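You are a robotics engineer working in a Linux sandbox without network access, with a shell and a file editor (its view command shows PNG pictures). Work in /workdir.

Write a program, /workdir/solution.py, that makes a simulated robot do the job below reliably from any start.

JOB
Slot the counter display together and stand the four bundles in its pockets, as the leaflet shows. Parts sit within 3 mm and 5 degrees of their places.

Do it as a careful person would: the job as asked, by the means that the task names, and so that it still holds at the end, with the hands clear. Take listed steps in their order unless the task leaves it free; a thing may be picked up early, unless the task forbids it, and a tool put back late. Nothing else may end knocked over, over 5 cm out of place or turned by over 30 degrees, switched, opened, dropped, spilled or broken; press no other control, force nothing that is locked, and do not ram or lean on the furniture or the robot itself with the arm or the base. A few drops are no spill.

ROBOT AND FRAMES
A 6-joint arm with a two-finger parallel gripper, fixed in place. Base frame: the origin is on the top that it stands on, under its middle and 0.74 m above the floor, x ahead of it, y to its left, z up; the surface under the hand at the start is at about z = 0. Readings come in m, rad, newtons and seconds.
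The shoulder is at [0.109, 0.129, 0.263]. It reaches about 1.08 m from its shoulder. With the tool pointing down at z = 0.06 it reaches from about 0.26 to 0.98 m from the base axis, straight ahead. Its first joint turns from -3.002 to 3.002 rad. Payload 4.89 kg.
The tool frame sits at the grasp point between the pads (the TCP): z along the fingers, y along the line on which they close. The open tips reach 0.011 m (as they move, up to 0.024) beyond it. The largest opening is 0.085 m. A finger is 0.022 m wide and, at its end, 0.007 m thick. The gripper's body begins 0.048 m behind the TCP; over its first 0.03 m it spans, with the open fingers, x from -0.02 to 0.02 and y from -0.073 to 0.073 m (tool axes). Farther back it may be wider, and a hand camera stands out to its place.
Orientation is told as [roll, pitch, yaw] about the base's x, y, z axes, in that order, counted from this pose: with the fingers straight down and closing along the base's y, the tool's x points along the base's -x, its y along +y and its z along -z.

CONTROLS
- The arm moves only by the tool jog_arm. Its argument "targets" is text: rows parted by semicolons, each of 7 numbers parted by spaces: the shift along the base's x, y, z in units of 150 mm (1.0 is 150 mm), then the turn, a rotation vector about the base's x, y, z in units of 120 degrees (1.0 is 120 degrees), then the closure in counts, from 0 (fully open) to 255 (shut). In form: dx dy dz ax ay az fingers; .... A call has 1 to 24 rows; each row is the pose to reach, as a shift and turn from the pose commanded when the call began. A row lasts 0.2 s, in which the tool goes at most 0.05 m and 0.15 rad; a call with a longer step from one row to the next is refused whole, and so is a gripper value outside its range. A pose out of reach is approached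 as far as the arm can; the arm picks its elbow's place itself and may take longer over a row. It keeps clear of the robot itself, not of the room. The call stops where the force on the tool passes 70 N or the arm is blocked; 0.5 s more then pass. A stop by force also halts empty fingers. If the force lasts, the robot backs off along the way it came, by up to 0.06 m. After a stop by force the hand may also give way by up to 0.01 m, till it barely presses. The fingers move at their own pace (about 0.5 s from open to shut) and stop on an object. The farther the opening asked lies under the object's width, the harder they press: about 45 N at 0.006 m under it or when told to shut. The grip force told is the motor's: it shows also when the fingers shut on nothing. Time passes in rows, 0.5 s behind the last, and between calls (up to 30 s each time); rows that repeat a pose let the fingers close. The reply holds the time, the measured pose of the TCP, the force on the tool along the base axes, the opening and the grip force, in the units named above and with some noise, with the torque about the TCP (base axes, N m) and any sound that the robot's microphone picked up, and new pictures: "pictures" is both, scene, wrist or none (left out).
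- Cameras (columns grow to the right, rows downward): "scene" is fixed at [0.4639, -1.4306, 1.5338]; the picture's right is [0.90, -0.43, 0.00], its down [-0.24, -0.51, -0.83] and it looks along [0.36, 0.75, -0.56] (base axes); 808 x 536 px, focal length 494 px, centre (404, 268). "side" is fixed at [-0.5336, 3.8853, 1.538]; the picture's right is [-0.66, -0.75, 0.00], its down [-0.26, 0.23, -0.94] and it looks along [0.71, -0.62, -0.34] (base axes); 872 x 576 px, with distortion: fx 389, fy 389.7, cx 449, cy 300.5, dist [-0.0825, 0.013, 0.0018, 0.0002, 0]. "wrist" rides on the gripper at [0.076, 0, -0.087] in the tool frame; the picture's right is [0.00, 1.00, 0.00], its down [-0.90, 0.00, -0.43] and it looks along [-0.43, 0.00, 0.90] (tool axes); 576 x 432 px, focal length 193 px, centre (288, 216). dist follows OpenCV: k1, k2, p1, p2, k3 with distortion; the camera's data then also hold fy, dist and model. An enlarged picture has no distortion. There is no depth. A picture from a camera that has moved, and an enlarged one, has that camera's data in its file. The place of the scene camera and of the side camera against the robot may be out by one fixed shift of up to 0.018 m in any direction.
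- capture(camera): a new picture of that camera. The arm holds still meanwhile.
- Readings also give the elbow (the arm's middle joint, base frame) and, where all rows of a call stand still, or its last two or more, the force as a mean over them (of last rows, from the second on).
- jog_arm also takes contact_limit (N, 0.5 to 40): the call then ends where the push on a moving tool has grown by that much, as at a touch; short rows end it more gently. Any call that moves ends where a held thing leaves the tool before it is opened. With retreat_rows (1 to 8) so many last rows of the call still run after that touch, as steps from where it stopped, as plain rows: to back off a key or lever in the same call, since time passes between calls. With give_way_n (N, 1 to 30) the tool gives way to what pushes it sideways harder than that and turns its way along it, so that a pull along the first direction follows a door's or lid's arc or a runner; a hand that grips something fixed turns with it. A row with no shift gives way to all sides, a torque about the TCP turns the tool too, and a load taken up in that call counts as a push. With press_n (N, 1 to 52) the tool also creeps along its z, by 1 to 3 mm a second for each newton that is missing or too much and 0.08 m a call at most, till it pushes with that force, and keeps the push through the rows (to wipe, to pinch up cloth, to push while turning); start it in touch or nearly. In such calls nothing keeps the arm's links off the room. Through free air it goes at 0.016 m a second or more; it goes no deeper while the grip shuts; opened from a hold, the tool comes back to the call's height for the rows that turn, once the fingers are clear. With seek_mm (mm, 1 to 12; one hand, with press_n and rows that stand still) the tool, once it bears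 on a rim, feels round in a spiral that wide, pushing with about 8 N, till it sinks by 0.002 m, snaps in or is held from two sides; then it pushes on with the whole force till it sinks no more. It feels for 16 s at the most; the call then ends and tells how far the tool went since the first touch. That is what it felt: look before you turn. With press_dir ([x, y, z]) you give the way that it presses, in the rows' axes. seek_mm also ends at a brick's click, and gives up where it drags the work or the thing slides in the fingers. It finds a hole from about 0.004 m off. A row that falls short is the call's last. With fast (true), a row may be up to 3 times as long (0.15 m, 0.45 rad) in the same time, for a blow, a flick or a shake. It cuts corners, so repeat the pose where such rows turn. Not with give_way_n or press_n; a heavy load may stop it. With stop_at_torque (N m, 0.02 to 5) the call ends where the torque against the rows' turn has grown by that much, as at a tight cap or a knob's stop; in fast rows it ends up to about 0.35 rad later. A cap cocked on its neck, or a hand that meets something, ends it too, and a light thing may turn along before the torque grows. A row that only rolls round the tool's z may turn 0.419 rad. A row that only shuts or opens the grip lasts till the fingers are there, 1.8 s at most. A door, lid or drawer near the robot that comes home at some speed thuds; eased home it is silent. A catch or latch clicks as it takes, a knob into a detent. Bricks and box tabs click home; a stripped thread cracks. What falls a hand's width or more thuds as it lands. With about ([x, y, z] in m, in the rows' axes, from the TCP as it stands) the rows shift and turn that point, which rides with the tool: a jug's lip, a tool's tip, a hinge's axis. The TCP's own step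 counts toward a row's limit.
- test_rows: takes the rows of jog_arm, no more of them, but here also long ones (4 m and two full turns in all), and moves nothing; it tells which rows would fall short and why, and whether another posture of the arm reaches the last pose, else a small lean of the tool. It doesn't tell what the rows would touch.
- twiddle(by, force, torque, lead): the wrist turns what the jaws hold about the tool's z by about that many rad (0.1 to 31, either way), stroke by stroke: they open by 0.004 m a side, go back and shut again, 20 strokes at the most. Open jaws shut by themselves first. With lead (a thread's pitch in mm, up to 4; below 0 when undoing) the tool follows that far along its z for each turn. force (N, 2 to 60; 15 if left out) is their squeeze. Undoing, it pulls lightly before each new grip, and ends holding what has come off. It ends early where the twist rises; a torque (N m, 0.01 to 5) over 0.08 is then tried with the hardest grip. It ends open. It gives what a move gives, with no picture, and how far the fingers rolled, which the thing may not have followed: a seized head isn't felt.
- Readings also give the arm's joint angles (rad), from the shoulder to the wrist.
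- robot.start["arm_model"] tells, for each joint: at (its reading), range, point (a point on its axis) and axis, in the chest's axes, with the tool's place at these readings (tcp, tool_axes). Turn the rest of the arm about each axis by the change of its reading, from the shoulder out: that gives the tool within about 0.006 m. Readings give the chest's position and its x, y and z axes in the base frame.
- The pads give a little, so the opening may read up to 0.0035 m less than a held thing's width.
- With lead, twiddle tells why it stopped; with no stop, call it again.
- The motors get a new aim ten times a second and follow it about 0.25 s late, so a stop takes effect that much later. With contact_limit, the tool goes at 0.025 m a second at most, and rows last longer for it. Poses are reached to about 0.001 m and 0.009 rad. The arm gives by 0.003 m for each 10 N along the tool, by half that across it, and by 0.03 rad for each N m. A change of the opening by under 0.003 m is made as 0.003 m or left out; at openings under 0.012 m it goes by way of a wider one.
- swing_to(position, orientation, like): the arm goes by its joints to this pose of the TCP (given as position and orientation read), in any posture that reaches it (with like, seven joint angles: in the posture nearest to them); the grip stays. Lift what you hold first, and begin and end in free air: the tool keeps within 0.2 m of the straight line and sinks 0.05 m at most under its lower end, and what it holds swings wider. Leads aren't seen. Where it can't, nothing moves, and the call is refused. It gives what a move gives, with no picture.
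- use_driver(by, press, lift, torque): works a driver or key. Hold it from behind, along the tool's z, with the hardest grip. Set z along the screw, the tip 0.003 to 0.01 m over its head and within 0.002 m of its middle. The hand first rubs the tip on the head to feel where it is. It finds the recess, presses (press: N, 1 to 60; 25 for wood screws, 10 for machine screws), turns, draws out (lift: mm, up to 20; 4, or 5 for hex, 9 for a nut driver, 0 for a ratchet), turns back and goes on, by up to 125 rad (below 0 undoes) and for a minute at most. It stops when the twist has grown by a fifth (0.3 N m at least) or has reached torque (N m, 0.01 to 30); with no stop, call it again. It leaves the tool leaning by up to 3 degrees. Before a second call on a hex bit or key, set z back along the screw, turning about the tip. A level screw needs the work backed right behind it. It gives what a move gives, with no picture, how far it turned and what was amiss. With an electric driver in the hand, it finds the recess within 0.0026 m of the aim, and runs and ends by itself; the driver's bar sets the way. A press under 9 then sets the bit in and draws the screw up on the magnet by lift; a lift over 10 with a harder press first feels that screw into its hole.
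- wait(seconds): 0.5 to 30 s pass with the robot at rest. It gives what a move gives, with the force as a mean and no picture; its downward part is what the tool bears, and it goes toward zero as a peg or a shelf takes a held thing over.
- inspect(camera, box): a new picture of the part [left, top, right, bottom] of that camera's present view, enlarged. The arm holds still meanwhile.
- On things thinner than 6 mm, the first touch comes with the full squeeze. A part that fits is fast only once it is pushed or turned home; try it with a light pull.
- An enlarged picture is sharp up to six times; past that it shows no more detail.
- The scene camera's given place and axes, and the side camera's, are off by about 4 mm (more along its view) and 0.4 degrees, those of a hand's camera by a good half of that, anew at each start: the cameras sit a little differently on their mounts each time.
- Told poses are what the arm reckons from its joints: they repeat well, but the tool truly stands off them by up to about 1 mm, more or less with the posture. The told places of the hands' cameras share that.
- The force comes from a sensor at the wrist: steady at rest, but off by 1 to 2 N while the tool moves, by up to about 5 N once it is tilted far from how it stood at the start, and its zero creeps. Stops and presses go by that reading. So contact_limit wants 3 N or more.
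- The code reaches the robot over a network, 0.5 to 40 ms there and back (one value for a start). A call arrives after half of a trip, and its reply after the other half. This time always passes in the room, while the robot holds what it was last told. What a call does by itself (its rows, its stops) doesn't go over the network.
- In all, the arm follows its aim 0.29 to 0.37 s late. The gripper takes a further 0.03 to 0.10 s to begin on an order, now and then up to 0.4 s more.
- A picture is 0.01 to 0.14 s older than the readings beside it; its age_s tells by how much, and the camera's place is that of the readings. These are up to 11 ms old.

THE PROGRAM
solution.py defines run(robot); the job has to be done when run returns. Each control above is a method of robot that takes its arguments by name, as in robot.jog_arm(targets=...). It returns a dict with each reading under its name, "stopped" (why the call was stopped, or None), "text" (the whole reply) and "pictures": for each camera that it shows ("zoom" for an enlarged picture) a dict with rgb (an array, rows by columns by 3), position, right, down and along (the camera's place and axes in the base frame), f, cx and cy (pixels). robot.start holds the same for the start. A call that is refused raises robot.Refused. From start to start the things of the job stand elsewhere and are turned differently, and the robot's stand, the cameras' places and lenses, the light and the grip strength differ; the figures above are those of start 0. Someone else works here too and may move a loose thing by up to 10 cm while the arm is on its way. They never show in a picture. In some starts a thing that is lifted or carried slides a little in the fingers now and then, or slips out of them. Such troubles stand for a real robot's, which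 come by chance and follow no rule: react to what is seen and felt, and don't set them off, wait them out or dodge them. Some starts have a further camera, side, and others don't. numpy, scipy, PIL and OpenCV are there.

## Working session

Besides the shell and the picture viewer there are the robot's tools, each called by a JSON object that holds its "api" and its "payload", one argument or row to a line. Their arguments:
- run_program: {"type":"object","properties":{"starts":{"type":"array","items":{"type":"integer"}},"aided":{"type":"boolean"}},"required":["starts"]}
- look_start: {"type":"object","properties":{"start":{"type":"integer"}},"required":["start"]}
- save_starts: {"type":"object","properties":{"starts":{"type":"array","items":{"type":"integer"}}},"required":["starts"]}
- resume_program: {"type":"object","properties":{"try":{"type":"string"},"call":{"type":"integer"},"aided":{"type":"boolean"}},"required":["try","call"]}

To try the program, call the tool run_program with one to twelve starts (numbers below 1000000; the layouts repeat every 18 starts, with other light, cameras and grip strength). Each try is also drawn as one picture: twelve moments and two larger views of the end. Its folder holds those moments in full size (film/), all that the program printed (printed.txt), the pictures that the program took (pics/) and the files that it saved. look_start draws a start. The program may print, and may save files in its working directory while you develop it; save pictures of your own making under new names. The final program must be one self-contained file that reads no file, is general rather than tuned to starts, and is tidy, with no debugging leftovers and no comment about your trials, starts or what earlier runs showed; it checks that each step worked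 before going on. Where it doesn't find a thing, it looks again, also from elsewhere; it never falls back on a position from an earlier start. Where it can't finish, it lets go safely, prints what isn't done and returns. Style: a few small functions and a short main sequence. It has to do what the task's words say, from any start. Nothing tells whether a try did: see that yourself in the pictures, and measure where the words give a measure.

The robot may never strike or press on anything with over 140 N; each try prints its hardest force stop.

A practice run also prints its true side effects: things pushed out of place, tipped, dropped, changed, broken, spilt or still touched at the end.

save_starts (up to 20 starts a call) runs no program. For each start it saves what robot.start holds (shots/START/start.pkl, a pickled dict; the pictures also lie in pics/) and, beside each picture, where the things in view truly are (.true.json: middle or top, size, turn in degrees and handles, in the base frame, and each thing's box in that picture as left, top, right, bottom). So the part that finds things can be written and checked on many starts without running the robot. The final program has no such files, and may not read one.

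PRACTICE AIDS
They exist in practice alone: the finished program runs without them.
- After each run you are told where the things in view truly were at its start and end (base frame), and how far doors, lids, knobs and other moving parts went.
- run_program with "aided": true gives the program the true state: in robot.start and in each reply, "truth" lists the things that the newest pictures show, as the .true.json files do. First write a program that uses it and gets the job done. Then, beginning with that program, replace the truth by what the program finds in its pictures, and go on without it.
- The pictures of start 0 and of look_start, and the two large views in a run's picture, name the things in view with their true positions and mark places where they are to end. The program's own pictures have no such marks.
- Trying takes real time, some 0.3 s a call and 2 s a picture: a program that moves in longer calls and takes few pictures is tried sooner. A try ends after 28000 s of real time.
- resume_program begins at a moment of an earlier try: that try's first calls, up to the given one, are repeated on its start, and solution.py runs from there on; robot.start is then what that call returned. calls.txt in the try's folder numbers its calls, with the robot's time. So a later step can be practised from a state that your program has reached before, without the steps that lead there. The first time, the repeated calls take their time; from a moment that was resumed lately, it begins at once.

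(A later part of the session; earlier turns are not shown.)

```bash
cd /workdir && sed -n 930,1348p solution.py
```

```text
    def onset(self):
        """The tool's pose before the fingers shut."""
        tip = pose(z=finger_reach(self.width) - 0.005)
        return self.tool @ pose(z=-0.03 * abs(self.roll)) @ tip @ pose(rx=self.roll) @ inv(tip)

    @property
    def approach(self):
        """The opening with which the fingers come to the part."""
        return min(self.width + (0.016 if self.width > 0.01 else 0.012), WIDE)

    @property
    def release(self):
        """The opening with which they leave it."""
        return self.width + (0.004 if self.width > 0.01 else 0.009)


def bundle_grips(name):
    """Grips at the top of a bundle and, for one that has fallen, at its foot and from its sides."""
    def grip(T, width, lean, bite, cost, roll=0.0):
        return Grip(T @ DOWN @ pose(ry=lean) @ pose(z=bite - finger_reach(width)), width, cost + 20 * width, roll)

    height, ends = BUNDLES[name][0], (np.eye(4), upturned(name))
    for yaw, width in zip(np.radians([0, 90, 180, 270]), (0.026, 0.05) * 2):
        for end, depth, lean in itertools.product(ends, (0.019, 0.01), np.radians(spread(60, 9))):
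            yield grip(end @ pose(z=height - depth, rz=yaw), width, lean, 0.005, 0.6 - 30 * depth)
        for side, lean in lattice(spread(np.pi / 2, 2), spread(0.6, 5)):
            for shift, roll in lattice(spread(height / 2 - 0.012, 5), spread(0.4, 5)):
                yield grip(pose(z=height / 2 + shift, rz=yaw), width, side + lean, 0.008,
                           20 * abs(shift) + 8 * abs(roll), roll)
            if height < WIDE:
                yield grip(pose(z=height / 2, rz=yaw) @ pose(rx=side), height, lean, 0.005, 2.0)


def grips(name):
    """The ways to take a part."""
    if name in BUNDLES:
        return list(bundle_grips(name))
    if name in FINS:
        return [Grip(pose(0.006, 0, 0.08, rz=yaw) @ DOWN, 2 * HALF, yaw / 6) for yaw in (0, np.pi)]
    height = WALLS[name][0] + (0.004 if WALLS[name][0] < 0.08 else -0.004)
    return [Grip(pose(rz=yaw) @ pose(-0.021, 0, height) @ DOWN, 2 * HALF) for yaw in (0, np.pi)]


def discourage(grip, choices):
    """Make a grip that did not work, and those like it, less likely to be chosen again."""
    for other in choices:
        if norm(offset(grip.onset, other.onset)[3:]) < 0.2:
            other.cost += 0.7


def effort(scene, name, T, opening, room):
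    """How awkward it is to come to this tool pose and to rise from it; infinite if it can't be done."""
    arm, way = scene.arm, [T, raised(T, 0.03), raised(T, 0.07), T @ pose(z=-0.045), T @ pose(z=-0.09)]
    if not all(map(arm.reaches, way)):
        return np.inf
    gap = scene.clearance(way, opening, name)
    cramped = max(0.32 - norm(T[:2, 3] - arm.root[:2]), 0)
    lean = np.arccos(min(-T[2, 2], 1))
    strain = 0.1 * abs(arm.posture(T).twist) + 30 * cramped + lean + 4 * lean ** 2
    low = np.array([(x, y, 0) for x, y, z in apply(T, CAMERAS) if z < 0.08])
    clutter = 1 - bare_table(scene.overview, low, scene.solids()) if len(low) else 0
    return np.inf if gap < room else 150 * max(0.012 - gap, 0) + strain + 8 * clutter


def standoff(scene, name, grip, T):
    """How far above its place a bundle has to be let go, as the fingers have no room beside its neighbour."""
    heights = np.arange(0, 0.0125, 0.002) if name in BUNDLES else [0.0]
    return next((height for height in heights
                 if scene.clearance([raised(T @ grip.tool, height)], grip.release, name) > 0.0005), heights[-1])


def twins(name, T):
    """The poses in which a part looks the same."""
    return [T] if name in FINS else [T, T @ pose(rz=np.pi)]


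def free_spots(scene, name, count=5):
    """Poses on bare table, near the part, well within reach and with room all round, where it can be set down."""
    here, solids = scene.pose(name)[:3, 3], scene.solids()
    spots = lattice(here[0] + spread(0.36, 25), here[1] + spread(0.36, 25), [0.01])
    ahead, left = (spots[:, :2] - scene.arm.root[:2]).T
    under, around = (np.array([bare_table(scene.overview, np.r_[circle(x, y, r), circle(x, y, r + 0.04)], solids)
                               for x, y, _ in spots]) for r in (0.02, 0.1))
    excess = [0.09 - distance(spots, scene.solids(name)), abs(np.hypot(ahead, left) - 0.58) - 0.24, 0.1 - ahead]
    costs = norm(spots - here, axis=1) + 8 * np.maximum(excess, 0).sum(0) - around
    chosen = []
    for k in np.argsort(costs):
        if under[k] > 0.9 and all(norm(spots[k] - other) > 0.07 for other in chosen):
            chosen.append(spots[k])
    return [pose(x, y, rz=yaw) for x, y, _ in chosen[:count] for yaw in np.radians(np.arange(0, 360, 45))]


def best_grip(scene, name, choices, poses):
    """The easiest of these grips that serves both where the part is and at one of these poses, with that pose."""
    best = np.inf, None, None
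    for grip in sorted(choices, key=lambda grip: grip.cost):
        cost = grip.cost
        if cost < best[0]:
            cost += effort(scene, name, scene.pose(name) @ grip.onset, grip.approach, 0.002)
        for T in poses:
            if cost < best[0] and scene.arm.reaches(T @ grip.tool):
                height = standoff(scene, name, grip, T)
                total = cost + 100 * height + effort(scene, name, raised(T @ grip.tool, height), grip.release, 0.0)
                best = min(best, (total, grip, T), key=lambda option: option[0])
    return best[1:]


def options(scene, name, choices, goal):
    """Where a part may go next, and with which grips: onto the plinth, else onto a handier spot, upright if it can."""
    steep, top = ([grip for grip in choices if grip.tool[2, 2] < limit and not grip.roll] for limit in (-0.85, -0.45))
    yield "plinth", twins(name, scene.pose("plinth") @ goal), steep
    if name in BUNDLES:
        spots = free_spots(scene, name)
        yield "table", spots, top
        flat = [lying(name, 0, roll) for roll in (0, np.pi / 2)]
        raising = [grip for grip in top if -0.75 < grip.tool[2, 2] < -0.65]
        yield "table", [T @ rest for T, rest in itertools.product(spots, flat) if any(
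            effort(scene, name, T @ rest @ grip.tool, grip.approach, 0.003) < np.inf for grip in raising)], choices
        yield "table", [T @ upturned(name) for T in spots], choices


def plan(scene, name, choices, goal):
    """The grip for the part's next move and where it goes."""
    for carrier, poses, usable in options(scene, name, choices, goal):
        grip, T = best_grip(scene, name, usable, poses)
        if grip:
            return grip, (carrier, inv(scene.pose(carrier)) @ T)
    raise Trouble(f"there is no way to grip the {name}")


# ---------------------------------------------------------------- moving a part

def locate(scene, name):
    """Measure the part under the hand."""
    carrier = scene.carrier(name)
    base = name if carrier == "table" else carrier
    views = scene.look(base)
    if not confirm(scene, base, views):
        raise Trouble(f"the {base} had to be looked for again")
    if base != name:
        others, slides = scene.solids(name), lattice(spread(0.014, 15), [0], [0], [0], [0], [0])
        _, T = search(views, SHAPES[name], scene.pose(name), (0, 0, 0, 0.05, 0, 0), 0.0015, others, 2)
        T, share = best_fit(views, SHAPES[name], T, slides, (0.002, 0.0003, 0, 0.02, 0, 0.003), others)
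        if share < 0.7:
            raise Trouble(f"the {name} does not show in the {base}")
        scene.set(name, T, base)


def take(scene, name, grip):
    """Grip the part and lift it off its seat."""
    arm = scene.arm
    arm.fingers(grip.approach)
    travel(scene, scene.pose(name) @ grip.onset @ pose(z=-0.09))
    locate(scene, name)
    arm.move(scene.pose(name) @ grip.onset @ pose(z=-0.045), 0.025)
    arm.rest()
    locate(scene, name)
    if arm.move(scene.pose(name) @ grip.onset, 0.005, contact_limit=6):
        arm.fingers(max(grip.width - 0.007, 0))
    if not arm.grips(grip.width):
        raise Trouble(f"the fingers did not get hold of the {name}")
    arm.hold, scene.places[name] = grip.width, ("hand", inv(grip.tool))
    arm.rise(0.025, 0.008)


def measure_held(scene, name, grip):
    """See how far the part has slid in the fingers; tells whether it shows there."""
    tool, shape = scene.arm.tool, SHAPES[name].at(inv(grip.tool))
    room = np.vstack([apply(tool @ pose(x, 0, z), shape.edges) for x, z in ((-0.006, 0), (0.008, 0.02))])
    views = scene.arm.look(room, 1 if name in BUNDLES else 2)
    swings = np.arange(-0.04 if name in WALLS else -0.16, 0.17, 0.04)   # a wall's weight turns it one way only
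    slides = lattice(spread(0.012, 7), [0], np.arange(-0.006, 0.031, 0.003), [0], swings, [0])
    T, share = best_fit(views, shape, tool, slides, (0.004, 0.0005, 0.004, 0.0003, 0.03, 0.003), scene.solids(name))
    if share > 0.7:
        scene.set(name, T @ inv(grip.tool), "hand")
    return share > 0.7


def bring(scene, name, T, step=0.015, **options):
    """Move the held part straight to a pose."""
    return scene.arm.move(T @ inv(scene.places[name][1]), step, **options)


def align(scene, name, T):
    """Bring the held part exactly to a pose; tells whether it was nearly there already."""
    def miss():
        x, y, z, _, pitch, yaw = abs(offset(T, scene.pose(name)))
        return max(y + 0.03 * yaw, x / 2, z / 15, pitch / 30) / (0.0003 if name in FINS else 0.0005)

    near = miss() < 2.5
    for _ in range(4):
        if miss() > 1:
            bring(scene, name, T)
            scene.arm.rest()
    return near


def line_up(scene, name, grip, carrier, goal):
    """Measure the held part and the carrier, and align the one over the other; tells whether both showed."""
    for _ in range(4):
        steady = carrier == "table" or confirm(scene, carrier, scene.look(carrier))
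        if not (steady and measure_held(scene, name, grip)):
            return False
        if align(scene, name, scene.pose(carrier) @ goal):
            break
    return True


def lower(scene, name, height):
    """Lower the held part's foot to a height, rocking it where it catches; tells whether it got there."""
    for along, across in ((0, 0), (0, 0), (1, 1), (-2, -2), (0, 2), (2, -2), (-1, 1)):
        if along or across:
            bring(scene, name, scene.pose(name) @ pose(0.001 * along, 0.0006 * across))
        scene.arm.rise(height - scene.pose(name)[2, 3], 0.003, contact_limit=5 if name in BUNDLES else 8)
        if scene.pose(name)[2, 3] < height + 0.002:
            return True
    return False


def entry_height(name, carrier, goal):
    """How far above its place a part is safely clear of its slot or pocket."""
    if carrier != "plinth" or name in FINS:
        return 0.028
    return FLOOR + fin_top(goal[1, 3]) - goal[2, 3] + (0.015 if name in WALLS else 0.022)


def put(scene, name, grip, carrier, goal):
    """Carry the held part to a pose on the carrier, push it home by feel and let go."""
    arm = scene.arm
    for _ in range(5):
        travel(scene, raised(scene.pose(carrier) @ goal, 0.165 - goal[2, 3]) @ inv(scene.places[name][1]))
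        if not line_up(scene, name, grip, carrier, raised(goal, entry_height(name, carrier, goal))):
            continue
        if lower(scene, name, goal[2, 3] + (0.015 if carrier == "plinth" and name not in FINS else 0.011)):
            break
        if not arm.rise(0.03, 0.004, contact_limit=3):     # wedged: pulling on would lift the display
            break
    else:
        raise Trouble(f"the {name} does not go in")
    held = Grip(inv(scene.places[name][1]), grip.width)
    height = standoff(scene, name, held, scene.pose(carrier) @ goal) or -0.012
    arm.rise(goal[2, 3] + height - scene.pose(name)[2, 3], 0.002, contact_limit=4 if name in BUNDLES else 20)
    scene.places[name] = carrier, goal
    arm.fingers(grip.release)
    arm.rise(0.06, 0.012)


# ---------------------------------------------------------------- checking and mending

def display_views(scene, turn=0.0):
    """Two pictures of the display from above, a little apart, with the hand turned by about this much."""
    arm = scene.arm
    for _ in range(3):
        T = scene.pose("plinth")
        yaw = np.arctan2(-arm.tool[0, 1], arm.tool[1, 1]) + turn
        pairs = [[pose(*T[:2, 3], 0.28, rz=yaw + more) @ pose(0.07, side, 0) @ DOWN for side in (-0.045, 0.045)]
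                 for more in (0, 0.5, -0.5, 1.5, -1.5, np.pi)]
        usable = (pair for pair in pairs if all(map(arm.reaches, pair)) and scene.clearance(pair, arm.opening) > 0.02)
        views = []
        for station in next(usable, pairs[0]):
            travel(scene, station)
            views += scene.look("plinth")
        if confirm(scene, "plinth", views):
            return views
    raise Trouble("the plinth could not be measured")


def misfit(scene, name, goal, views):
    """How far the middle of a part is off its place on the plinth, as shift and turn; None if it doesn't show there."""
    shape, others, goal = SHAPES[name], scene.solids(name), scene.pose("plinth") @ goal
    middle = pose(z=shape.edges[:, 2].max() / 2)
    near = search(views, shape, goal, (0.004, 0.003, 0, 0, 0, 0.06), 0.001, others)
    proud = search(views, shape, raised(goal, 0.008), (0.003, 0.003, 0.006, 0, 0, 0), 0.001, others)
    score, T = proud if proud[0] > near[0] + 0.02 else near
    T, _, share = fit(views, shape, T, (0.002, 0.002, 0.002, 0.01, 0.02, 0.02), others, 0.001)
    return offset(goal @ middle, T @ middle) if score + share > 1.1 else None


def near_place(error):
    return error is not None and norm(error[:3]) < 0.007


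def in_place(error):
    return error is not None and norm(error[:2]) < 0.0028 and error[2] < 0.0028 and norm(error[3:]) < np.radians(4.5)


def tips_at(arm, point, opening):
    """The handier of the two upright tool poses with the finger tips at a pose, closing along its x."""
    poses = [point @ pose(z=finger_reach(opening), rz=turn) @ DOWN for turn in (-np.pi / 2, np.pi / 2)]
    return min(poses, key=lambda T: abs(arm.posture(T).twist))


def press_home(scene, name):
    """Press on a panel's top edge with the shut fingers."""
    arm = scene.arm
    arm.fingers(0.0)
    for x in (0.006,) if name in FINS else (-0.03, 0.03):
        T = tips_at(arm, scene.pose(name) @ pose(x, 0, fin_top(x) if name in FINS else WALLS[name][0]), 0.0)
        if scene.clearance([T], 0.0, name) > 0:
            travel(scene, raised(T, 0.055))
            arm.move(raised(T, -0.012), 0.004, contact_limit=15 if name in FINS else 35)
            arm.rise(0.05)


def pinches(scene, name):
    """The ways to pinch the top of a bundle in its pocket: the room left, the width, the onset and the hold."""
    for width, depth, turn in ((0.05, 0.005, 0.0), (0.026, 0.015, np.pi / 2)):
        hold = tips_at(scene.arm, scene.pose(name) @ pose(z=BUNDLES[name][0] - depth, rz=turn), width)
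        for shift in spread(0.004, 17):
            onset = hold @ pose(y=shift)
            yield scene.clearance([onset], width + 0.008), width, onset, hold


def square_up(scene, name, goal, error):
    """Lift a bundle that stands off the middle of its pocket a little, and set it down there."""
    arm = scene.arm
    scene.places[name] = "plinth", goal @ pose(*error[:2], rz=error[5])
    room, width, onset, hold = max(pinches(scene, name), key=lambda pinch: pinch[0])
    if room > -0.002:
        arm.fingers(width + 0.008)
        travel(scene, raised(onset, 0.025))
        if arm.move(onset, 0.003, contact_limit=4):
            arm.fingers(width - 0.007)
            scene.places[name] = "hand", inv(hold) @ scene.pose(name)
            arm.rise(0.007, 0.002)
            align(scene, name, raised(scene.pose("plinth") @ goal, 0.007))
            arm.rise(goal[2, 3] - scene.pose(name)[2, 3], 0.002, contact_limit=4)
            arm.fingers(width + 0.004)
        arm.rise(0.06, 0.012)
    scene.places[name] = "plinth", goal


def check(scene, name, goal):
    """Measure a part on the plinth. Unless it clearly sits, mend that and look again from another side."""
    error = misfit(scene, name, goal, display_views(scene))
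    for turn in (0.8, -1.6, 0.8):
        if in_place(error) and (norm(error[:2]) if name in BUNDLES else error[2]) < 0.0018:
            break
        if name not in BUNDLES:
            press_home(scene, name)
        elif near_place(error):
            square_up(scene, name, goal, error)
        error = misfit(scene, name, goal, display_views(scene, turn))
    return error


def let_go(scene):
    """Set down by feel whatever the fingers still hold, open them a little and rise clear."""
    arm = scene.arm
    if arm.hold:
        arm.hold = 0.0
        arm.rise(-0.004 - scene.shape("hand").at(arm.tool).edges[:, 2].min(), 0.004, contact_limit=4)
    if arm.readings["finger_force"] > 3:
        arm.fingers(np.clip(arm.readings["opening"] + 0.006, 0.013, WIDE))
    arm.rise(max(0.19 - arm.tool[2, 3], 0.05), 0.012)


def recover(scene, name, grip, origin, place):
    """After a step went wrong: put the part back or else let go, and note where it is likely to be."""
    if scene.arm.hold:
        try:
            put(scene, name, grip, *origin)
            return
        except Trouble as trouble:
            print(f"It could not be put back: {trouble}.")
    last = scene.pose(name)
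    let_go(scene)
    if scene.carrier(name) == "hand":
        if place[0] == "plinth" and norm((scene.pose("plinth") @ place[1] - last)[:2, 3]) < 0.02:
            scene.places[name] = place
        else:
            scene.places[name] = ("unknown", last) if origin[0] == "table" else origin


def install(scene, name, goal):
    """Bring a part to its place on the plinth and check it there."""
    choices = grips(name)
    for _ in range(16):
        grip, place = plan(scene, name, choices, goal)
        origin = scene.places[name]
        try:
            take(scene, name, grip)
            put(scene, name, grip, *place)
        except Trouble as trouble:
            print(f"Trying again: {trouble}.")
            if scene.carrier(name) != "hand":
                discourage(grip, choices)
            recover(scene, name, grip, origin, place)
        if scene.carrier(name) == "plinth":
            if near_place(check(scene, name, goal)):
                return
            scene.lose(name)
        if scene.carrier(name) == "unknown":
            if name not in BUNDLES:
                break
            find_fallen(scene, name)
    raise Trouble(f"the {name} could not be brought to its place")


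def misplaced(scene, goals):
    """The parts that are not in their places, measured once more from two sides."""
    views = display_views(scene) + display_views(scene, 1.0)
    return [name for name, goal in goals.items()
            if not (in_place(misfit(scene, name, goal, views)) or in_place(check(scene, name, goal)))]


def run(robot):
    scene = Scene(Arm(robot))
    try:
        explore(scene)
        goals = read_leaflet(scene)
        for name, goal in goals.items():
            install(scene, name, goal)
        missing = misplaced(scene, goals)
    except (Trouble, robot.Refused) as trouble:
        print(f"Stopped: {trouble}.")
        let_go(scene)
        missing = [name for name in (*FINS, *WALLS, *BUNDLES) if scene.carrier(name) != "plinth"]
    print("Not in place: " + ", ".join(missing) if missing else "The display is complete.")
```

```bash
cd /workdir && diff -ru dev/src_026 src; cat dev/t16.py dev/mk.sh dev/x_drop.py
```

```text
diff -ru dev/src_026/a_geometry.py src/a_geometry.py
--- dev/src_026/a_geometry.py	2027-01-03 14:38:08.658398115 +0000
+++ src/a_geometry.py	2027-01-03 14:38:08.684749474 +0000
@@ -139,7 +139,7 @@
         shape += lines([(x, y, fin_top(x)) for x, y in ((a, -HALF), (b, -HALF), (b, HALF), (a, HALF), (a, -HALF))])
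     for x in (-0.06, 0.06):
         shape += lines([(x, -HALF, fin_top(x)), (x, -HALF, 0.004), (x, HALF, 0.004), (x, HALF, fin_top(x))])
-    shape += lines(*[[(-0.06, y, z), (0.06, y, z)] for y in (-HALF, HALF) for z in (0.028, 0.033)], pitch=0.008)
+    shape += lines(*[[(-0.06, y, z), (0.06, y, z)] for y in (-HALF, HALF) for z in (0, 0.028, 0.033)], pitch=0.008)
     teeth = (-0.055, -0.028, 0.006, 0.036, 0.057)
     return shape + paint("card", [(x, y, fin_top(x) - drop) for x in teeth
                                   for y, drop in ((0, 0), (-HALF, 0.008), (HALF, 0.008), (-HALF, 0.02), (HALF, 0.02))])
@@ -147,7 +147,10 @@
 
 def wall_shape(height, colour):
     ends = lines(*[[(x, -0.0014, z), (x, 0.0014, z)] for x in (-0.085, 0.085) for z in (0, height)], pitch=0.0003)
-    return (block(0.085, HALF + FACING, height) + ends + paint("card", lattice(spread(0.08, 17), [0], [height]))
+    slits = lines(*[[(x + side, y, 0.006), (x + side, y, 0.02)]
+                    for x, side, y in lattice(FIN_SLOTS, [-0.0024, 0.0024], [-HALF, HALF])], pitch=0.002)
+    return (block(0.085, HALF + FACING, height) + ends + slits
+            + paint("card", lattice(spread(0.08, 17), [0], [height]))
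             + paint(colour, lattice(spread(0.0665, 8), [-HALF, HALF], [height - 0.004, height - 0.02, 0.024])))
 
 
@@ -187,6 +190,7 @@
 BOOKMARKS = {"purple bookmarks": (0.115, "purple", 0.0693), "green bookmarks": (0.115, "green", 0.0693)}
 TAGS = {"pink tags": (0.080, "pink", 0.0446), "yellow tags": (0.080, "yellow", 0.0446)}
 BUNDLES = BOOKMARKS | TAGS
+PARTS = (*FINS, *WALLS, *BUNDLES)
 SLOTS = {name: lines(ring(0.0025, 0.0605, DECK)).at(pose(x)) for name, x in zip(FINS, FIN_SLOTS)}
 SHAPES = {"plinth": plinth_shape(), "leaflet": leaflet_shape(),
           "fin stand": stand_shape(0.065, 0.07), "wall stand": stand_shape(0.095, 0.1),
@@ -195,6 +199,11 @@
           **{name: bundle_shape(*kind) for name, kind in BUNDLES.items()}}
 
 
+def top_edge(name, x=0.0):
+    """The height of a part, at x from its middle."""
+    return fin_top(x) if name in FINS else (WALLS | BUNDLES)[name][0]
+
+
 def finger_reach(opening):
     """How far the finger tips stand beyond the TCP."""
     return np.sqrt(0.0575 ** 2 - (opening / 2 - 0.0057) ** 2) - 0.033
diff -ru dev/src_026/d_scene.py src/d_scene.py
--- dev/src_026/d_scene.py	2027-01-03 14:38:08.658637215 +0000
+++ src/d_scene.py	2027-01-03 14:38:08.686222754 +0000
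@@ -1,7 +1,10 @@
 # ---------------------------------------------------------------- what stands where
 
 TELLTALES = {"leaflet": ["paper"], "plinth": ["blue"], "wall stand": ["brown", "red", "teal", "orange"],
-             "fin stand": ["brown", "card"], **{name: [colour] for name, (_, colour, _) in BUNDLES.items()}}
+             "fin stand": ["brown", "card"], **{name: ["card"] for name in FINS},
+             **{name: [kind[1]] for name, kind in (WALLS | BUNDLES).items()}}
+HOMES = ({name: ("fin stand", pose(0, y, FLOOR)) for name, y in zip(FINS, spread(0.045, 3))}
+         | {name: ("wall stand", pose(0, y, FLOOR)) for name, y in zip(WALLS, spread(0.075, 4))})
 
 
 class Scene:
@@ -9,8 +12,7 @@
 
     def __init__(self, arm):
         self.arm = arm
-        self.places = {name: ("fin stand", pose(0, y, FLOOR)) for name, y in zip(FINS, spread(0.045, 3))}
-        self.places |= {name: ("wall stand", pose(0, y, FLOOR)) for name, y in zip(WALLS, spread(0.075, 4))}
+        self.places = dict(HOMES)
         self.overview = []      # wide pictures of the table
         self.upset = False      # whether something has fallen
         self.sought = None      # the thing that was missed and has not been measured from near since
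@@ -101,13 +103,13 @@
 
 
 def lying(name, pitch=0.0, roll=0.0):
-    """The pose of a bundle that has fallen over, with its middle over the origin and its lowest corner on the table."""
-    T = pose(rx=np.pi / 2 - pitch) @ pose(z=-BUNDLES[name][0] / 2, rz=roll)
+    """The pose of a part that has fallen over, with its middle over the origin and its lowest corner on the table."""
+    T = pose(rx=np.pi / 2 - pitch) @ pose(z=-top_edge(name) / 2, rz=roll)
     return raised(T, -apply(T, SHAPES[name].edges)[:, 2].min())
 
 
 def upturned(name):
-    return pose(z=BUNDLES[name][0], rx=np.pi)
+    return pose(z=top_edge(name), rx=np.pi)
 
 
 def measure(scene, name, views, T, reach):
@@ -120,16 +122,17 @@
 def sightings(scene, name):
     """Scores and poses at which a thing may show in the overview, best first.
 
-    After a fall a bundle may stand, lie or lean, on the table or on top of something else.
+    After a fall a part may stand, lie or lean, on the table or on top of something else.
     """
     def seen(rest):
         score, T = detect(scene.overview, scene.shape(name).at(rest), TELLTALES[name], scene.solids(name), last)
         return score, T @ rest
 
     last = scene.pose(name)[:2, 3] if scene.sought == name else None
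-    if name not in BUNDLES or not scene.upset:
+    if name not in PARTS or not scene.upset:
         return [seen(np.eye(4))]
-    slants = np.r_[lattice(spread(1.2, 9), [0, np.pi / 2]), lattice([0], spread(1.2, 4))]
+    side, askew = (np.pi / 2, 1.2) if name in BUNDLES else (np.pi, 0.5)
+    slants = np.r_[lattice(spread(1.2, 9), [0, side]), lattice([0], spread(askew, 4))]
     rests = [np.eye(4), upturned(name)] + [lying(name, *slant) for slant in slants]
     rough = [seen(raised(rest, level)) for rest in rests for level in np.arange(0, 0.14, 0.026)]
     found = [search(scene.overview, SHAPES[name], T, (0.009,) * 3 + (0,) * 3, 0.002, scene.solids(name), 2)
@@ -168,10 +171,20 @@
     find(scene, [name], bearing_of(scene, scene.pose(name)))
 
 
+def seats(scene, name, rest):
+    """A panel's stand, with each pose in which the panel could rest like this in one of its free slots."""
+    return [(stand, scene.pose(stand) @ T @ pose(rz=yaw) @ rest)
+            for other, (stand, T) in HOMES.items() for yaw in (0, np.pi)
+            if name in HOMES and stand == HOMES[name][0] and (other == name or scene.carrier(other) != stand)]
+
+
 def find_fallen(scene, name):
-    """Find a bundle that has fallen, and any other that it has knocked over."""
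+    """Find a part that has fallen, and any bundle that it has knocked over."""
     scene.upset = True
     look_for(scene, name)
+    for stand, T in seats(scene, name, np.eye(4)):
+        if norm(offset(T, scene.pose(name)) * (0.2, 1, 1, 0.05, 0.05, 0.05)) < 0.008:
+            scene.set(name, T, stand)
     for other in BUNDLES:
         if other != name and scene.carrier(other) == "table":
             if measure(scene, other, scene.overview, scene.pose(other), 0.004)[1] < 0.7:
@@ -188,10 +201,10 @@
         return score + share, T
 
     before, shape = scene.pose(name), scene.model(name)
-    ways_up = [before, before @ upturned(name)] if name in BUNDLES and scene.upset else [before]
+    ways_up = [before, before @ upturned(name)] if name in PARTS and scene.upset else [before]
     quality, T = max(map(seen, ways_up), key=lambda result: result[0])
     shift = norm(apply(T, shape.edges) - apply(before, shape.edges), axis=1).mean()
-    least, leeway = (1.4, np.inf) if name in BUNDLES else (1.0, 0.007) if scene.sought == name else (1.3, 0.003)
+    least, leeway = (1.4, np.inf) if name in PARTS else (1.0, 0.007) if scene.sought == name else (1.3, 0.003)
     if quality < least or shift > leeway:
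         look_for(scene, name)
         return False
diff -ru dev/src_026/e_plan.py src/e_plan.py
--- dev/src_026/e_plan.py	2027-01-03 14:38:08.658556415 +0000
+++ src/e_plan.py	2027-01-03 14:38:08.687469464 +0000
@@ -2,10 +2,11 @@
 
 @dataclass
 class Grip:
-    tool: np.ndarray    # the tool's pose in the part's frame
+    tool: np.ndarray            # the tool's pose in the part's frame
     width: float
     cost: float = 0.0
-    roll: float = 0.0   # how far askew the fingers come to the part; shutting them sets it square
+    roll: float = 0.0           # how far askew the fingers come to the part; shutting them sets it square
+    makeshift: bool = False     # whether it only serves to right the part
 
     @property
     def onset(self):
@@ -29,7 +30,7 @@
     def grip(T, width, lean, bite, cost, roll=0.0):
         return Grip(T @ DOWN @ pose(ry=lean) @ pose(z=bite - finger_reach(width)), width, cost + 20 * width, roll)
 
-    height, ends = BUNDLES[name][0], (np.eye(4), upturned(name))
+    height, ends = top_edge(name), (np.eye(4), upturned(name))
     for yaw, width in zip(np.radians([0, 90, 180, 270]), (0.026, 0.05) * 2):
         for end, depth, lean in itertools.product(ends, (0.019, 0.01), np.radians(spread(60, 9))):
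             yield grip(end @ pose(z=height - depth, rz=yaw), width, lean, 0.005, 0.6 - 30 * depth)
@@ -41,14 +42,33 @@
                 yield grip(pose(z=height / 2, rz=yaw) @ pose(rx=side), height, lean, 0.005, 2.0)
 
 
+def panel_grips(name):
+    """Grips for a panel that has fallen: by its faces from all round, and by its edges for when it lies flat."""
+    shape, body = SHAPES[name], solid(CAMERAS).solids
+    end = shape.edges[:, 0].max() - 0.008
+    for x, level, turn, yaw in lattice([-end, -0.03, 0.03, end], [0, 0.5, 1], np.radians(range(0, 360, 15)), [0, np.pi]):
+        spot = pose(x, 0, 0.008 + level * (top_edge(name, x) - 0.016), ry=turn)
+        tool = spot @ pose(z=0.004 - finger_reach(2 * HALF), rz=yaw)
+        from_outside = distance(apply(spot, [(0, 0, -0.018)]), shape.solids)[0] > 0
+        if from_outside and distance(apply(inv(tool), shape.edges), body).min() > 0.01:
+            yield Grip(tool, 2 * HALF, 1 + 10 * abs(x), makeshift=True)
+    for x, side, lean, yaw in lattice(spread(0.045, 3), spread(np.pi / 2, 2), np.radians(spread(45, 7)), [0, np.pi]):
+        width = top_edge(name, x + 0.011)
+        spot = pose(x, 0, width / 2, rx=side) @ pose(z=HALF - 0.011 * abs(np.sin(lean)), ry=lean)
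+        if width < WIDE - 0.01:
+            yield Grip(spot @ pose(z=-finger_reach(width), rz=yaw), width, 4 + 10 * abs(x), makeshift=True)
+
+
 def grips(name):
     """The ways to take a part."""
     if name in BUNDLES:
         return list(bundle_grips(name))
     if name in FINS:
-        return [Grip(pose(0.006, 0, 0.08, rz=yaw) @ DOWN, 2 * HALF, yaw / 6) for yaw in (0, np.pi)]
-    height = WALLS[name][0] + (0.004 if WALLS[name][0] < 0.08 else -0.004)
-    return [Grip(pose(rz=yaw) @ pose(-0.021, 0, height) @ DOWN, 2 * HALF) for yaw in (0, np.pi)]
+        usual = [Grip(pose(0.006, 0, 0.08, rz=yaw) @ DOWN, 2 * HALF, yaw / 6) for yaw in (0, np.pi)]
+    else:
+        height = top_edge(name) + (0.004 if top_edge(name) < 0.08 else -0.004)
+        usual = [Grip(pose(rz=yaw) @ pose(-0.021, 0, height) @ DOWN, 2 * HALF) for yaw in (0, np.pi)]
+    return usual + list(panel_grips(name))
 
 
 def discourage(grip, choices):
@@ -116,17 +136,23 @@
 
 
 def options(scene, name, choices, goal):
-    """Where a part may go next, and with which grips: onto the plinth, else onto a handier spot, upright if it can."""
-    steep, top = ([grip for grip in choices if grip.tool[2, 2] < limit and not grip.roll] for limit in (-0.85, -0.45))
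+    """Where a part may go next, and with which grips: onto the plinth, else to a handier place, upright if it can."""
+    square = [grip for grip in choices if not (grip.roll or grip.makeshift)]
+    steep, top = ([grip for grip in square if grip.tool[2, 2] < limit] for limit in (-0.85, -0.45))
     yield "plinth", twins(name, scene.pose("plinth") @ goal), steep
+    spots = free_spots(scene, name)
     if name in BUNDLES:
-        spots = free_spots(scene, name)
         yield "table", spots, top
         flat = [lying(name, 0, roll) for roll in (0, np.pi / 2)]
         raising = [grip for grip in top if -0.75 < grip.tool[2, 2] < -0.65]
         yield "table", [T @ rest for T, rest in itertools.product(spots, flat) if any(
             effort(scene, name, T @ rest @ grip.tool, grip.approach, 0.003) < np.inf for grip in raising)], choices
         yield "table", [T @ upturned(name) for T in spots], choices
+    else:
+        on_end = [pose(rz=np.pi / 2) @ lying(name, 0, roll) for roll in spread(np.pi / 2, 2)]
+        for rests in ([np.eye(4)], on_end):
+            yield HOMES[name][0], [T for rest in rests for _, T in seats(scene, name, rest)], choices
+        yield "table", [T @ lying(name, 0, roll) for T in spots for roll in (0, np.pi)], choices
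 
 
 def plan(scene, name, choices, goal):
diff -ru dev/src_026/f_job.py src/f_job.py
--- dev/src_026/f_job.py	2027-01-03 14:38:08.658595235 +0000
+++ src/f_job.py	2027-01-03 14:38:08.687380464 +0000
@@ -8,12 +8,15 @@
     if not confirm(scene, base, views):
         raise Trouble(f"the {base} had to be looked for again")
     if base != name:
-        others, slides = scene.solids(name), lattice(spread(0.014, 15), [0], [0], [0], [0], [0])
-        _, T = search(views, SHAPES[name], scene.pose(name), (0, 0, 0, 0.05, 0, 0), 0.0015, others, 2)
-        T, share = best_fit(views, SHAPES[name], T, slides, (0.002, 0.0003, 0, 0.02, 0, 0.003), others)
+        slot = scene.pose(base) @ pose(0, scene.places[name][1][1, 3], FLOOR)
+        rest, others = inv(slot) @ scene.pose(name), scene.solids(name)
+        shape, slides = SHAPES[name].at(rest), lattice(spread(0.014, 15), [0], [0], [0], [0], [0])
+        _, T = search(views, shape, slot, (0, 0, 0, 0.05, 0, 0), 0.0015, others, 2)
+        T, share = best_fit(views, shape, T, slides, (0.002, 0.0003, 0, 0.02, 0, 0.003), others)
         if share < 0.7:
+            scene.lose(name)
             raise Trouble(f"the {name} does not show in the {base}")
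-        scene.set(name, T, base)
+        scene.set(name, T @ rest, base)
 
 
 def take(scene, name, grip):
@@ -97,9 +100,9 @@
 def put(scene, name, grip, carrier, goal):
     """Carry the held part to a pose on the carrier, push it home by feel and let go."""
     arm = scene.arm
-    for _ in range(5):
+    for aside in 0.0006 * np.array([0, 0, 1, -1, 2, -2, 3, -3]):
         travel(scene, raised(scene.pose(carrier) @ goal, 0.165 - goal[2, 3]) @ inv(scene.places[name][1]))
-        if not line_up(scene, name, grip, carrier, raised(goal, entry_height(name, carrier, goal))):
+        if not line_up(scene, name, grip, carrier, raised(goal @ pose(y=aside), entry_height(name, carrier, goal))):
             continue
         if lower(scene, name, goal[2, 3] + (0.015 if carrier == "plinth" and name not in FINS else 0.011)):
             break
@@ -109,7 +112,8 @@
         raise Trouble(f"the {name} does not go in")
     held = Grip(inv(scene.places[name][1]), grip.width)
     height = standoff(scene, name, held, scene.pose(carrier) @ goal) or -0.012
-    arm.rise(goal[2, 3] + height - scene.pose(name)[2, 3], 0.002, contact_limit=4 if name in BUNDLES else 20)
+    push = 20 if carrier == "plinth" and name not in BUNDLES else 4
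+    arm.rise(goal[2, 3] + height - scene.pose(name)[2, 3], 0.002, contact_limit=push)
     scene.places[name] = carrier, goal
     arm.fingers(grip.release)
     arm.rise(0.06, 0.012)
@@ -165,7 +169,7 @@
     arm = scene.arm
     arm.fingers(0.0)
     for x in (0.006,) if name in FINS else (-0.03, 0.03):
-        T = tips_at(arm, scene.pose(name) @ pose(x, 0, fin_top(x) if name in FINS else WALLS[name][0]), 0.0)
+        T = tips_at(arm, scene.pose(name) @ pose(x, 0, top_edge(name, x)), 0.0)
         if scene.clearance([T], 0.0, name) > 0:
             travel(scene, raised(T, 0.055))
             arm.move(raised(T, -0.012), 0.004, contact_limit=15 if name in FINS else 35)
@@ -175,7 +179,7 @@
 def pinches(scene, name):
     """The ways to pinch the top of a bundle in its pocket: the room left, the width, the onset and the hold."""
     for width, depth, turn in ((0.05, 0.005, 0.0), (0.026, 0.015, np.pi / 2)):
-        hold = tips_at(scene.arm, scene.pose(name) @ pose(z=BUNDLES[name][0] - depth, rz=turn), width)
+        hold = tips_at(scene.arm, scene.pose(name) @ pose(z=top_edge(name) - depth, rz=turn), width)
         for shift in spread(0.004, 17):
             onset = hold @ pose(y=shift)
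             yield scene.clearance([onset], width + 0.008), width, onset, hold
@@ -261,8 +265,6 @@
                 return
             scene.lose(name)
         if scene.carrier(name) == "unknown":
-            if name not in BUNDLES:
-                break
             find_fallen(scene, name)
     raise Trouble(f"the {name} could not be brought to its place")
 
@@ -285,5 +287,5 @@
     except (Trouble, robot.Refused) as trouble:
         print(f"Stopped: {trouble}.")
         let_go(scene)
-        missing = [name for name in (*FINS, *WALLS, *BUNDLES) if scene.carrier(name) != "plinth"]
+        missing = [name for name in PARTS if scene.carrier(name) != "plinth"]
     print("Not in place: " + ", ".join(missing) if missing else "The display is complete.")
# plan the recovery of toppled panels
import sys; A=sys.argv[1:]; sys.argv=['x']
exec(open('dev/off.py').read())
bare_table=lambda *a: 1.0
for s in map(int,A):
  G=goals_of()
  for name in [n for n in G if n not in BUNDLES]:
    for sg in (1,-1):
        sc=scene_of(s)
        for n in list(G)[:list(G).index(name)]: sc.places[n]='plinth',G[n]
        H=sc.pose(name)@pose(0,-sg*.003,.016); O=sc.shape('table',name)
        for a in np.radians(np.arange(8,91,1.)):
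            T=H@pose(rx=sg*a)@pose(y=sg*.0021); P=SHAPES[name].at(T)
            if distance(P.edges,O.solids).min()<-.0002 or distance(O.edges,P.solids).min()<0: break
        if a>1.56 and abs(apply(inv(sc.pose(HOMES[name][0]))@T,[0,0,top_edge(name)/2])[1])>(.07 if name in FINS else .1):
            T=H@pose(0,-sg*.06,-.026)@pose(rx=sg*a)@pose(y=sg*.0021)
        sc.set(name,T); out=[]; t0=time.time()
        for k in range(5):
            try: g,pl=plan(sc,name,grips(name),G[name])
            except Trouble: out.append('NONE'); break
            A_=sc.pose(name)@g.onset; sc.places[name]=pl; b=sc.pose(name)@g.tool
            out.append('%d:%d>%d%s%s'%(g.width*1000,np.degrees(np.arccos(min(1,-A_[2,2])))+.5,np.degrees(np.arccos(min(1,-b[2,2])))+.5,pl[0][0],'' if pl[1][2,2]>.5 else 'E'))
            if pl[0]=='plinth': break
        print(s,name,sg,'tilt %d z %d'%(np.degrees(a)+.5,T[2,3]*1000),' '.join(out),'%.0fs'%(time.time()-t0),flush=True)
#!/bin/sh
cd /workdir
if [ "$1" = final ]; then cat src/[a-z]_*.py > solution.py
else (echo 'import os; os.environ["OPENBLAS_NUM_THREADS"] = os.environ["OMP_NUM_THREADS"] = "1"'; cat src/[a-z]_*.py dev/hooks.py $1) > solution.py; fi
python3 -m py_compile solution.py; rm -rf __pycache__
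_travel0 = travel; _DROPPED = []; _RNG = [None]
def travel(scene, goal):
    arm = scene.arm; f = _sys._getframe(1)
    if _RNG[0] is None: _RNG[0] = np.random.default_rng(int(arm.lens['rgb'].sum()))
    name = f.f_locals.get('name')
    if f.f_code.co_name == 'put' and name in TAGS and f.f_locals['carrier'] == 'plinth' and _DROPPED.count(name) < 2:
        _DROPPED.append(name); start = arm.tool
        d = (goal - start)[:2, 3]; s = _RNG[0].uniform(0.0, .9)
        path = arm.line(raised(start, (goal - start)[2, 3]), goal, .005)
        _travel0(scene, path[int(s * len(path))])
        _NOTES.append('DROP[%d] %s %.0fmm' % (_N[0], name, (1 - s) * norm(d) * 1000)); _log('DROP', name)
        w, o = arm.hold, arm.opening
        arm.hold, arm.opening = 0, w + .01
        arm.jog([pose(*(d / norm(d) * .008 * k)) @ arm.tool for k in range(1, 4)])
        arm.hold, arm.opening = w, o
        arm.jog([arm.tool] * 3)
    _travel0(scene, goal)
```

```bash
cd /workdir && cmp solution.py dev/final_a.py && echo same && cat dev/off.py dev/hooks.py dev/sub.py dev/lg.sh dev/rec.py && ls runs | tail -15 && nproc
```

```text
same
import os; os.environ["OPENBLAS_NUM_THREADS"] = os.environ["OMP_NUM_THREADS"] = "1"
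import sys,time,pickle,json,glob; sys.path.insert(0,'dev')
import u
exec(''.join(open(f).read() for f in sorted(glob.glob('src/[a-z]_*.py'))))
np.set_printoptions(suppress=True, precision=3, linewidth=170)
class _R: pass
def truth_of(s):
    out={}
    for f in glob.glob(f'shots/{s}/pics/*.true.json'):
        d=json.load(open(f))
        for t in (d if isinstance(d,list) else d.get('things',d)): out[(t['name'],tuple(t['centre']))]=t
    return list(out.values())
def scene_of(s):
    r=_R(); r.start=pickle.load(open(f'shots/{s}/start.pkl','rb'))
    sc=Scene(Arm(r)); T=truth_of(s)
    P=lambda t: pose(*t['centre'][:2],rz=np.radians(t['yaw']))
    get=lambda n:[t for t in T if n in t['name']]
    if get('plinth'): sc.set('plinth',P(get('plinth')[0])@pose(y=.003))
    if get('leaflet'): sc.set('leaflet',P(get('leaflet')[0]))
    f=get('side fin')
    st=[t for t in get('panel stand') if t['size'][0]<.14]
    if st: sc.set('fin stand',P(st[0]))
    elif len(f)==3: sc.set('fin stand',pose(*np.mean([t['centre'][:2] for t in f],0),rz=np.radians(f[0]['yaw'])))
    for n,y in zip(WALLS,spread(.075,4)):
        if get(n): sc.set('wall stand',P(get(n)[0])@pose(y=-y))
    for t,n in zip(get('bookmark'),list(BUNDLES)[:2]): sc.set(n,P(t))
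    for t,n in zip(get('gift tag'),list(BUNDLES)[2:]): sc.set(n,P(t))
    return sc
def goals_of():
    goals = {name: pose(x, 0, FLOOR, rz=np.pi / 2) for name, x in zip(FINS, FIN_SLOTS)}
    goals |= {name: pose(0, y, DECK) for name, y in reversed(list(zip(WALLS, WALL_SLOTS[:3])))}
    for n,x,y in zip(BUNDLES,(.0305,-.0305)*2,(.006,.006,-.028,-.028)): goals[n]=pose(x,y,DECK)
    return goals | {"header card": pose(0, WALL_SLOTS[3], 0.08)}


# ======================= development hooks (not part of the solution)
import warnings; warnings.simplefilter("ignore")
import sys as _sys, pickle as _pickle, time as _time, traceback as _tb, builtins as _bi
cv2.setNumThreads(1); np.set_printoptions(suppress=True, precision=2, linewidth=170)
_K = np.r_[1000, 1000, 1000, 57.3, 57.3, 57.3]
_LOG = open('log.txt', 'w'); _N = [0]; _REC = []; _NOTES = []; _TR = []
def _log(*a): _bi.print('[%d]' % _N[0], *a, file=_LOG, flush=True)
def print(*a): _log('PRINT', *a); _NOTES.append(' '.join(map(str, a)))
def _fmt(T): return np.r_[T[:3, 3] * 1000, Rotation.from_matrix(T[:3, :3]).as_euler('xyz', degrees=True)]
class _Robot:
    def __init__(s, r): s._r = r; s.start = r.start; s.Refused = r.Refused; s.truth = {}
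    def __getattr__(s, k):
        def call(**kw):
            r = getattr(s._r, k)(**kw); _N[0] += 1
            if k != 'inspect' and k != 'capture':
                extra = [l for l in r['text'].split('\n') if not l.startswith(('time', 'position', 'orientation', 'wrist_force', 'ft_torque', 'opening', 'finger_force', 'joint', 'elbow', 'chest', 'mean force'))]
                _log('   .', k, kw.get('targets', '').count(';') + 1, {a: b for a, b in kw.items() if a not in ('targets', 'seconds')} or '', 't', r.get('time'), r.get('position'), r.get('orientation'), 'F', r.get('wrist_force'), r.get('ft_torque'), 'o', r.get('opening'), r.get('finger_force'), ('EVENT %s' % extra) if extra else '')
            if 'truth' in r:
                now = {(t['name'], tuple(t['centre']), t['yaw'], t['tilt']) for t in r['truth']}
                for t in now - set(s.truth): _log('   TRUTH', *t); s.truth[t] = 1
                if 'position' in r: _TR.append((_N[0], r['time'], r['position'], r['orientation'], r['opening'], sorted(now)))
            return r
        return call
_view0 = Arm.view
def _view(s, box):
    v = _view0(s, box); v.n = _N[0]; v.tool = s.tool; return v
Arm.view = _view
def _pack(views): return [dict(n=v.n, camera=v.camera, wood=v.wood, hand=v.hand, tool=v.tool) for v in views]
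_fit0 = fit
def fit(views, shape, T, slack, solids=(), *a, **k):
    out = _fit0(views, shape, T, slack, solids, *a, **k); f = _sys._getframe(1)
    _REC.append(dict(who=f.f_code.co_name, name=f.f_locals.get('name'), views=_pack(views), shape=vars(shape), T=T, slack=slack, solids=solids, a=a, k=k, out=out))
    f.f_code.co_name == 'best_fit' and out[2] < .85 or _log(' fit#%d' % (len(_REC) - 1), f.f_code.co_name, f.f_locals.get('name'), 'score %.2f' % f.f_locals.get('score', f.f_back.f_locals.get('score', 0)), 'share %.2f' % out[2], 'pose', _fmt(out[0]), 'd', offset(T, out[0]) * _K, *(['mount', offset(np.eye(4), out[1]) * _K] if abs(out[1] - np.eye(4)).max() > 0 else []))
    return out
def _wrap(name, after=None):
    if name not in globals(): return
    g = globals()[name]
    def w(*a, **k):
        _log('>', name, *[x for x in a if isinstance(x, (str, float)) or (isinstance(x, list) and x and isinstance(x[0], str))])
        try: out = g(*a, **k)
        except Trouble as e:
            if not getattr(e, 'seen', 0): _log('TROUBLE', name, e); _NOTES.append('T[%d] %s' % (_N[0], e)); e.seen = 1
            raise
        if after: after(out, *a)
        return out
    globals()[name] = w
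for _n in ('find', 'calibrate', 'take', 'put', 'install', 'lower', 'press_home', 'recover', 'look_for', 'check', 'let_go'): _wrap(_n)
_G = [None]
_wrap('find', lambda o, sc, names, *a: len(names) == 1 and _NOTES.append('F[%d] %s' % (_N[0], names[0])))
_wrap('press_home', lambda o, sc, n: _NOTES.append('press[%d] %s' % (_N[0], n)))
_wrap('lower', lambda o, sc, n, *a: o or _NOTES.append('blocked[%d] %s' % (_N[0], n)))
_wrap('measure_held', lambda o, sc, n, *a: _log('  HELD', n, offset(np.eye(4), sc.places[n][1] @ _G[0].tool) * _K))
_wrap('plan', lambda o, *a: (_G.__setitem__(0, o[0]), _log('  GRIP', _fmt(o[0].tool), o[0].width, o[1][0])))
_wrap('read_leaflet', lambda o, *a: _NOTES.append('plan ' + ''.join('LR'[int(o[n][0, 3] > 0)] for n in BUNDLES)))
_wrap('misfit', lambda o, sc, n, *a: _log('MISFIT', n, None if o is None else o * _K))
_run0 = run
def run(robot):
    t0 = _time.time()
    try: _run0(_Robot(robot))
    except Exception: _log(_tb.format_exc()); _NOTES.append('CRASH ' + _tb.format_exc()[-400:])
    _pickle.dump(_TR, open('tr.pkl', 'wb')); _pickle.dump(_REC, open('rec.pkl', 'wb'))
    _bi.print('%.0fs cpu %.0f;' % (_time.time() - t0, _time.process_time()), '; '.join(n for n in _NOTES if not n.startswith(('SITS', 'Trying')))[-900:])
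_wrap('square_up', lambda o, sc, n, *a: _NOTES.append('sq[%d] %s' % (_N[0], n)))
def sub(f,a,b):
    f=[p for p in __import__('glob').glob('/workdir/src/'+f+'_*.py')][0]
    s=open(f).read(); assert s.count(a)==1,(f,a,s.count(a)); open(f,'w').write(s.replace(a,b))
def cut(f,a,b,new):
    f=[p for p in __import__('glob').glob('/workdir/src/'+f+'_*.py')][0]
    s=open(f).read(); i=s.index(a); j=s.index(b,i) if b else len(s); open(f,'w').write(s[:i]+new+s[j:])
#!/bin/sh
# lg.sh run from to : compact log
awk -v a=$2 -v b=$3 '{n=substr($1,2)+0} n>=a && n<=b' /workdir/runs/$1/log.txt | sed -e 's/EVENT \["stopped in row \([0-9]*\): the force on the tool changed.*/STOP \1/' -e 's/  */ /g' -e 's/, / /g' -e "s/{'contact_limit': \([0-9]*\)}/cl\1/" -e 's/ t [0-9.]* / /' | grep -v "> measure_held" | cut -c1-${4:-190}
exec(open('dev/off.py').read())
import re
K=np.r_[1000,1000,1000,57.3,57.3,57.3]
class Run:
    def __init__(s,name):
        s.d='runs/'+name; s.rec=pickle.load(open(s.d+'/rec.pkl','rb'))
        calls=[int(l.split()[0]) for l in open(s.d+'/calls.txt') if l[0].isdigit() and l.split()[-1]=='inspect']
        pics=sorted(glob.glob(s.d+'/pics/*zoom.png'),key=lambda p:int(p.split('/')[-1].split('_')[0]))
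        if len(calls)!=len(pics): print('pics',len(pics),'calls',len(calls))
        s.pic=dict(zip(calls,pics))
    def views(s,r):
        out=[]
        for v in r['views']:
            V=View(u.load(s.pic[v['n']]),np.eye(4),v['wood'],v['hand']); V.camera=v['camera']; V.tool=v['tool']; out.append(V)
        return out
    def get(s,k):
        r=s.rec[k]; return r,s.views(r),Shape(**r['shape'])
def draw(V,shape,T,solids=(),up=1,col=(255,0,0),im=None):
    if im is None: im=cv2.resize(V.rgb,None,fx=up,fy=up,interpolation=cv2.INTER_CUBIC)
    P=shape.at(T); seen=V.sees(P.edges,P.solids+list(solids))
    for p in (V.pixels(P.edges[seen])+.5)*up-.5: cv2.circle(im,tuple((p*16).round().astype(int)),20,col,-1,cv2.LINE_AA,4)
    return im
if __name__=='__main__' and len(sys.argv)>2 and sys.argv[0].endswith('rec.py'):
    R=Run(sys.argv[1]); ims=[]
    for k in map(int,sys.argv[2:]):
        r,V,sh=R.get(k); ims+=[draw(v,sh,r['out'][0],r['solids']) for v in V]
    u.grid(ims,min(len(ims),2 if len(ims)<5 else 3),'v/a.png',None if len(ims)<5 else (480,360))
024_start45
024_start48
024_start49
025_start1008
025_start2017
025_start3026
025_start4035
025_start5044
025_start6053
026_start10089
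026_start11098
026_start12107
026_start7062
026_start8071
026_start9080
2
```

```bash
cd /workdir && ls runs/026_start9080 runs/026_start9080/film && ls runs/026_start9080/pics | tail -4 && cat runs/026_start9080/printed.txt | uniq -c && tail -130 runs/026_start9080/calls.txt | cut -c1-150 | head -70
```

```text
runs/026_start9080:
calls.txt
film
film.png
pics
printed.txt
solution.py

runs/026_start9080/film:
00_0s.png
01_19s.png
02_49s.png
03_69s.png
04_124s.png
05_147s.png
06_185s.png
07_220s.png
08_276s.png
09_326s.png
10_407s.png
11_470s.png
312_zoom.json
312_zoom.png
317_zoom.json
317_zoom.png
      1 Trying again: the part slipped out of the fingers.
     15 Trying again: the middle wall does not show in the wall stand.
      1 Stopped: the middle wall could not be brought to its place.
      1 Not in place: low wall, middle wall, header card, purple bookmarks, green bookmarks, pink tags, yellow tags
153 247.4 s jog_arm
154 249.3 s jog_arm
155 251.8 s jog_arm
156 252.9 s wait
157 252.9 s inspect
158 254.6 s jog_arm
159 255.6 s wait
160 255.7 s inspect
161 257.3 s jog_arm
162 261.4 s jog_arm
163 262.5 s wait
164 262.5 s inspect
165 263.8 s jog_arm
166 264.8 s wait
167 264.9 s inspect
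168 267.5 s jog_arm
169 269.0 s jog_arm
170 270.5 s jog_arm
171 276.0 s jog_arm
172 277.9 s jog_arm
173 278.9 s wait
174 278.9 s inspect
175 279.1 s inspect
176 279.1 s inspect
177 280.4 s jog_arm
178 281.5 s wait
179 281.5 s inspect
180 281.6 s inspect
181 281.7 s inspect
182 287.2 s jog_arm
183 288.7 s jog_arm
184 292.4 s jog_arm
185 293.9 s jog_arm
186 295.7 s jog_arm
187 298.4 s jog_arm
188 299.5 s wait
189 299.5 s inspect
190 301.2 s jog_arm
191 302.3 s wait
192 302.3 s inspect
193 304.0 s jog_arm
194 309.5 s jog_arm
195 311.2 s jog_arm
196 312.2 s wait
197 312.3 s inspect
198 313.5 s jog_arm
199 314.5 s wait
200 314.6 s inspect
201 317.1 s jog_arm
202 319.0 s jog_arm
203 320.5 s jog_arm
204 321.9 s jog_arm
205 323.4 s jog_arm
206 325.1 s jog_arm
207 326.5 s jog_arm
208 328.1 s jog_arm
209 329.2 s wait
210 329.2 s inspect
211 331.1 s jog_arm
212 336.8 s jog_arm
213 338.1 s jog_arm
214 339.1 s wait
215 339.1 s inspect
216 341.1 s jog_arm
217 346.7 s jog_arm
218 347.7 s jog_arm
219 348.8 s wait
220 348.8 s inspect
221 350.7 s jog_arm
222 356.4 s jog_arm
```

```bash
cd /workdir && grep -l "slipped" runs/*/log.txt | while read f; do r=$(dirname $f); grep -q "DROP" $f && continue; awk -v r=$(basename $r) '/> install/{nm=$3" "$4} /> take/{z0=""} /   \. jog_arm/{prev=cur; cur=$0} /TROUBLE.*slipped/{print r, nm, $3; print "    " substr(prev,1,120); print "    " substr(cur,1,260)}' $f; done | sed -e 's/  */ /g' | cut -c1-250 | grep -A2 -E "fin|wall|header" | head -60
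```

```text
(no output)
```

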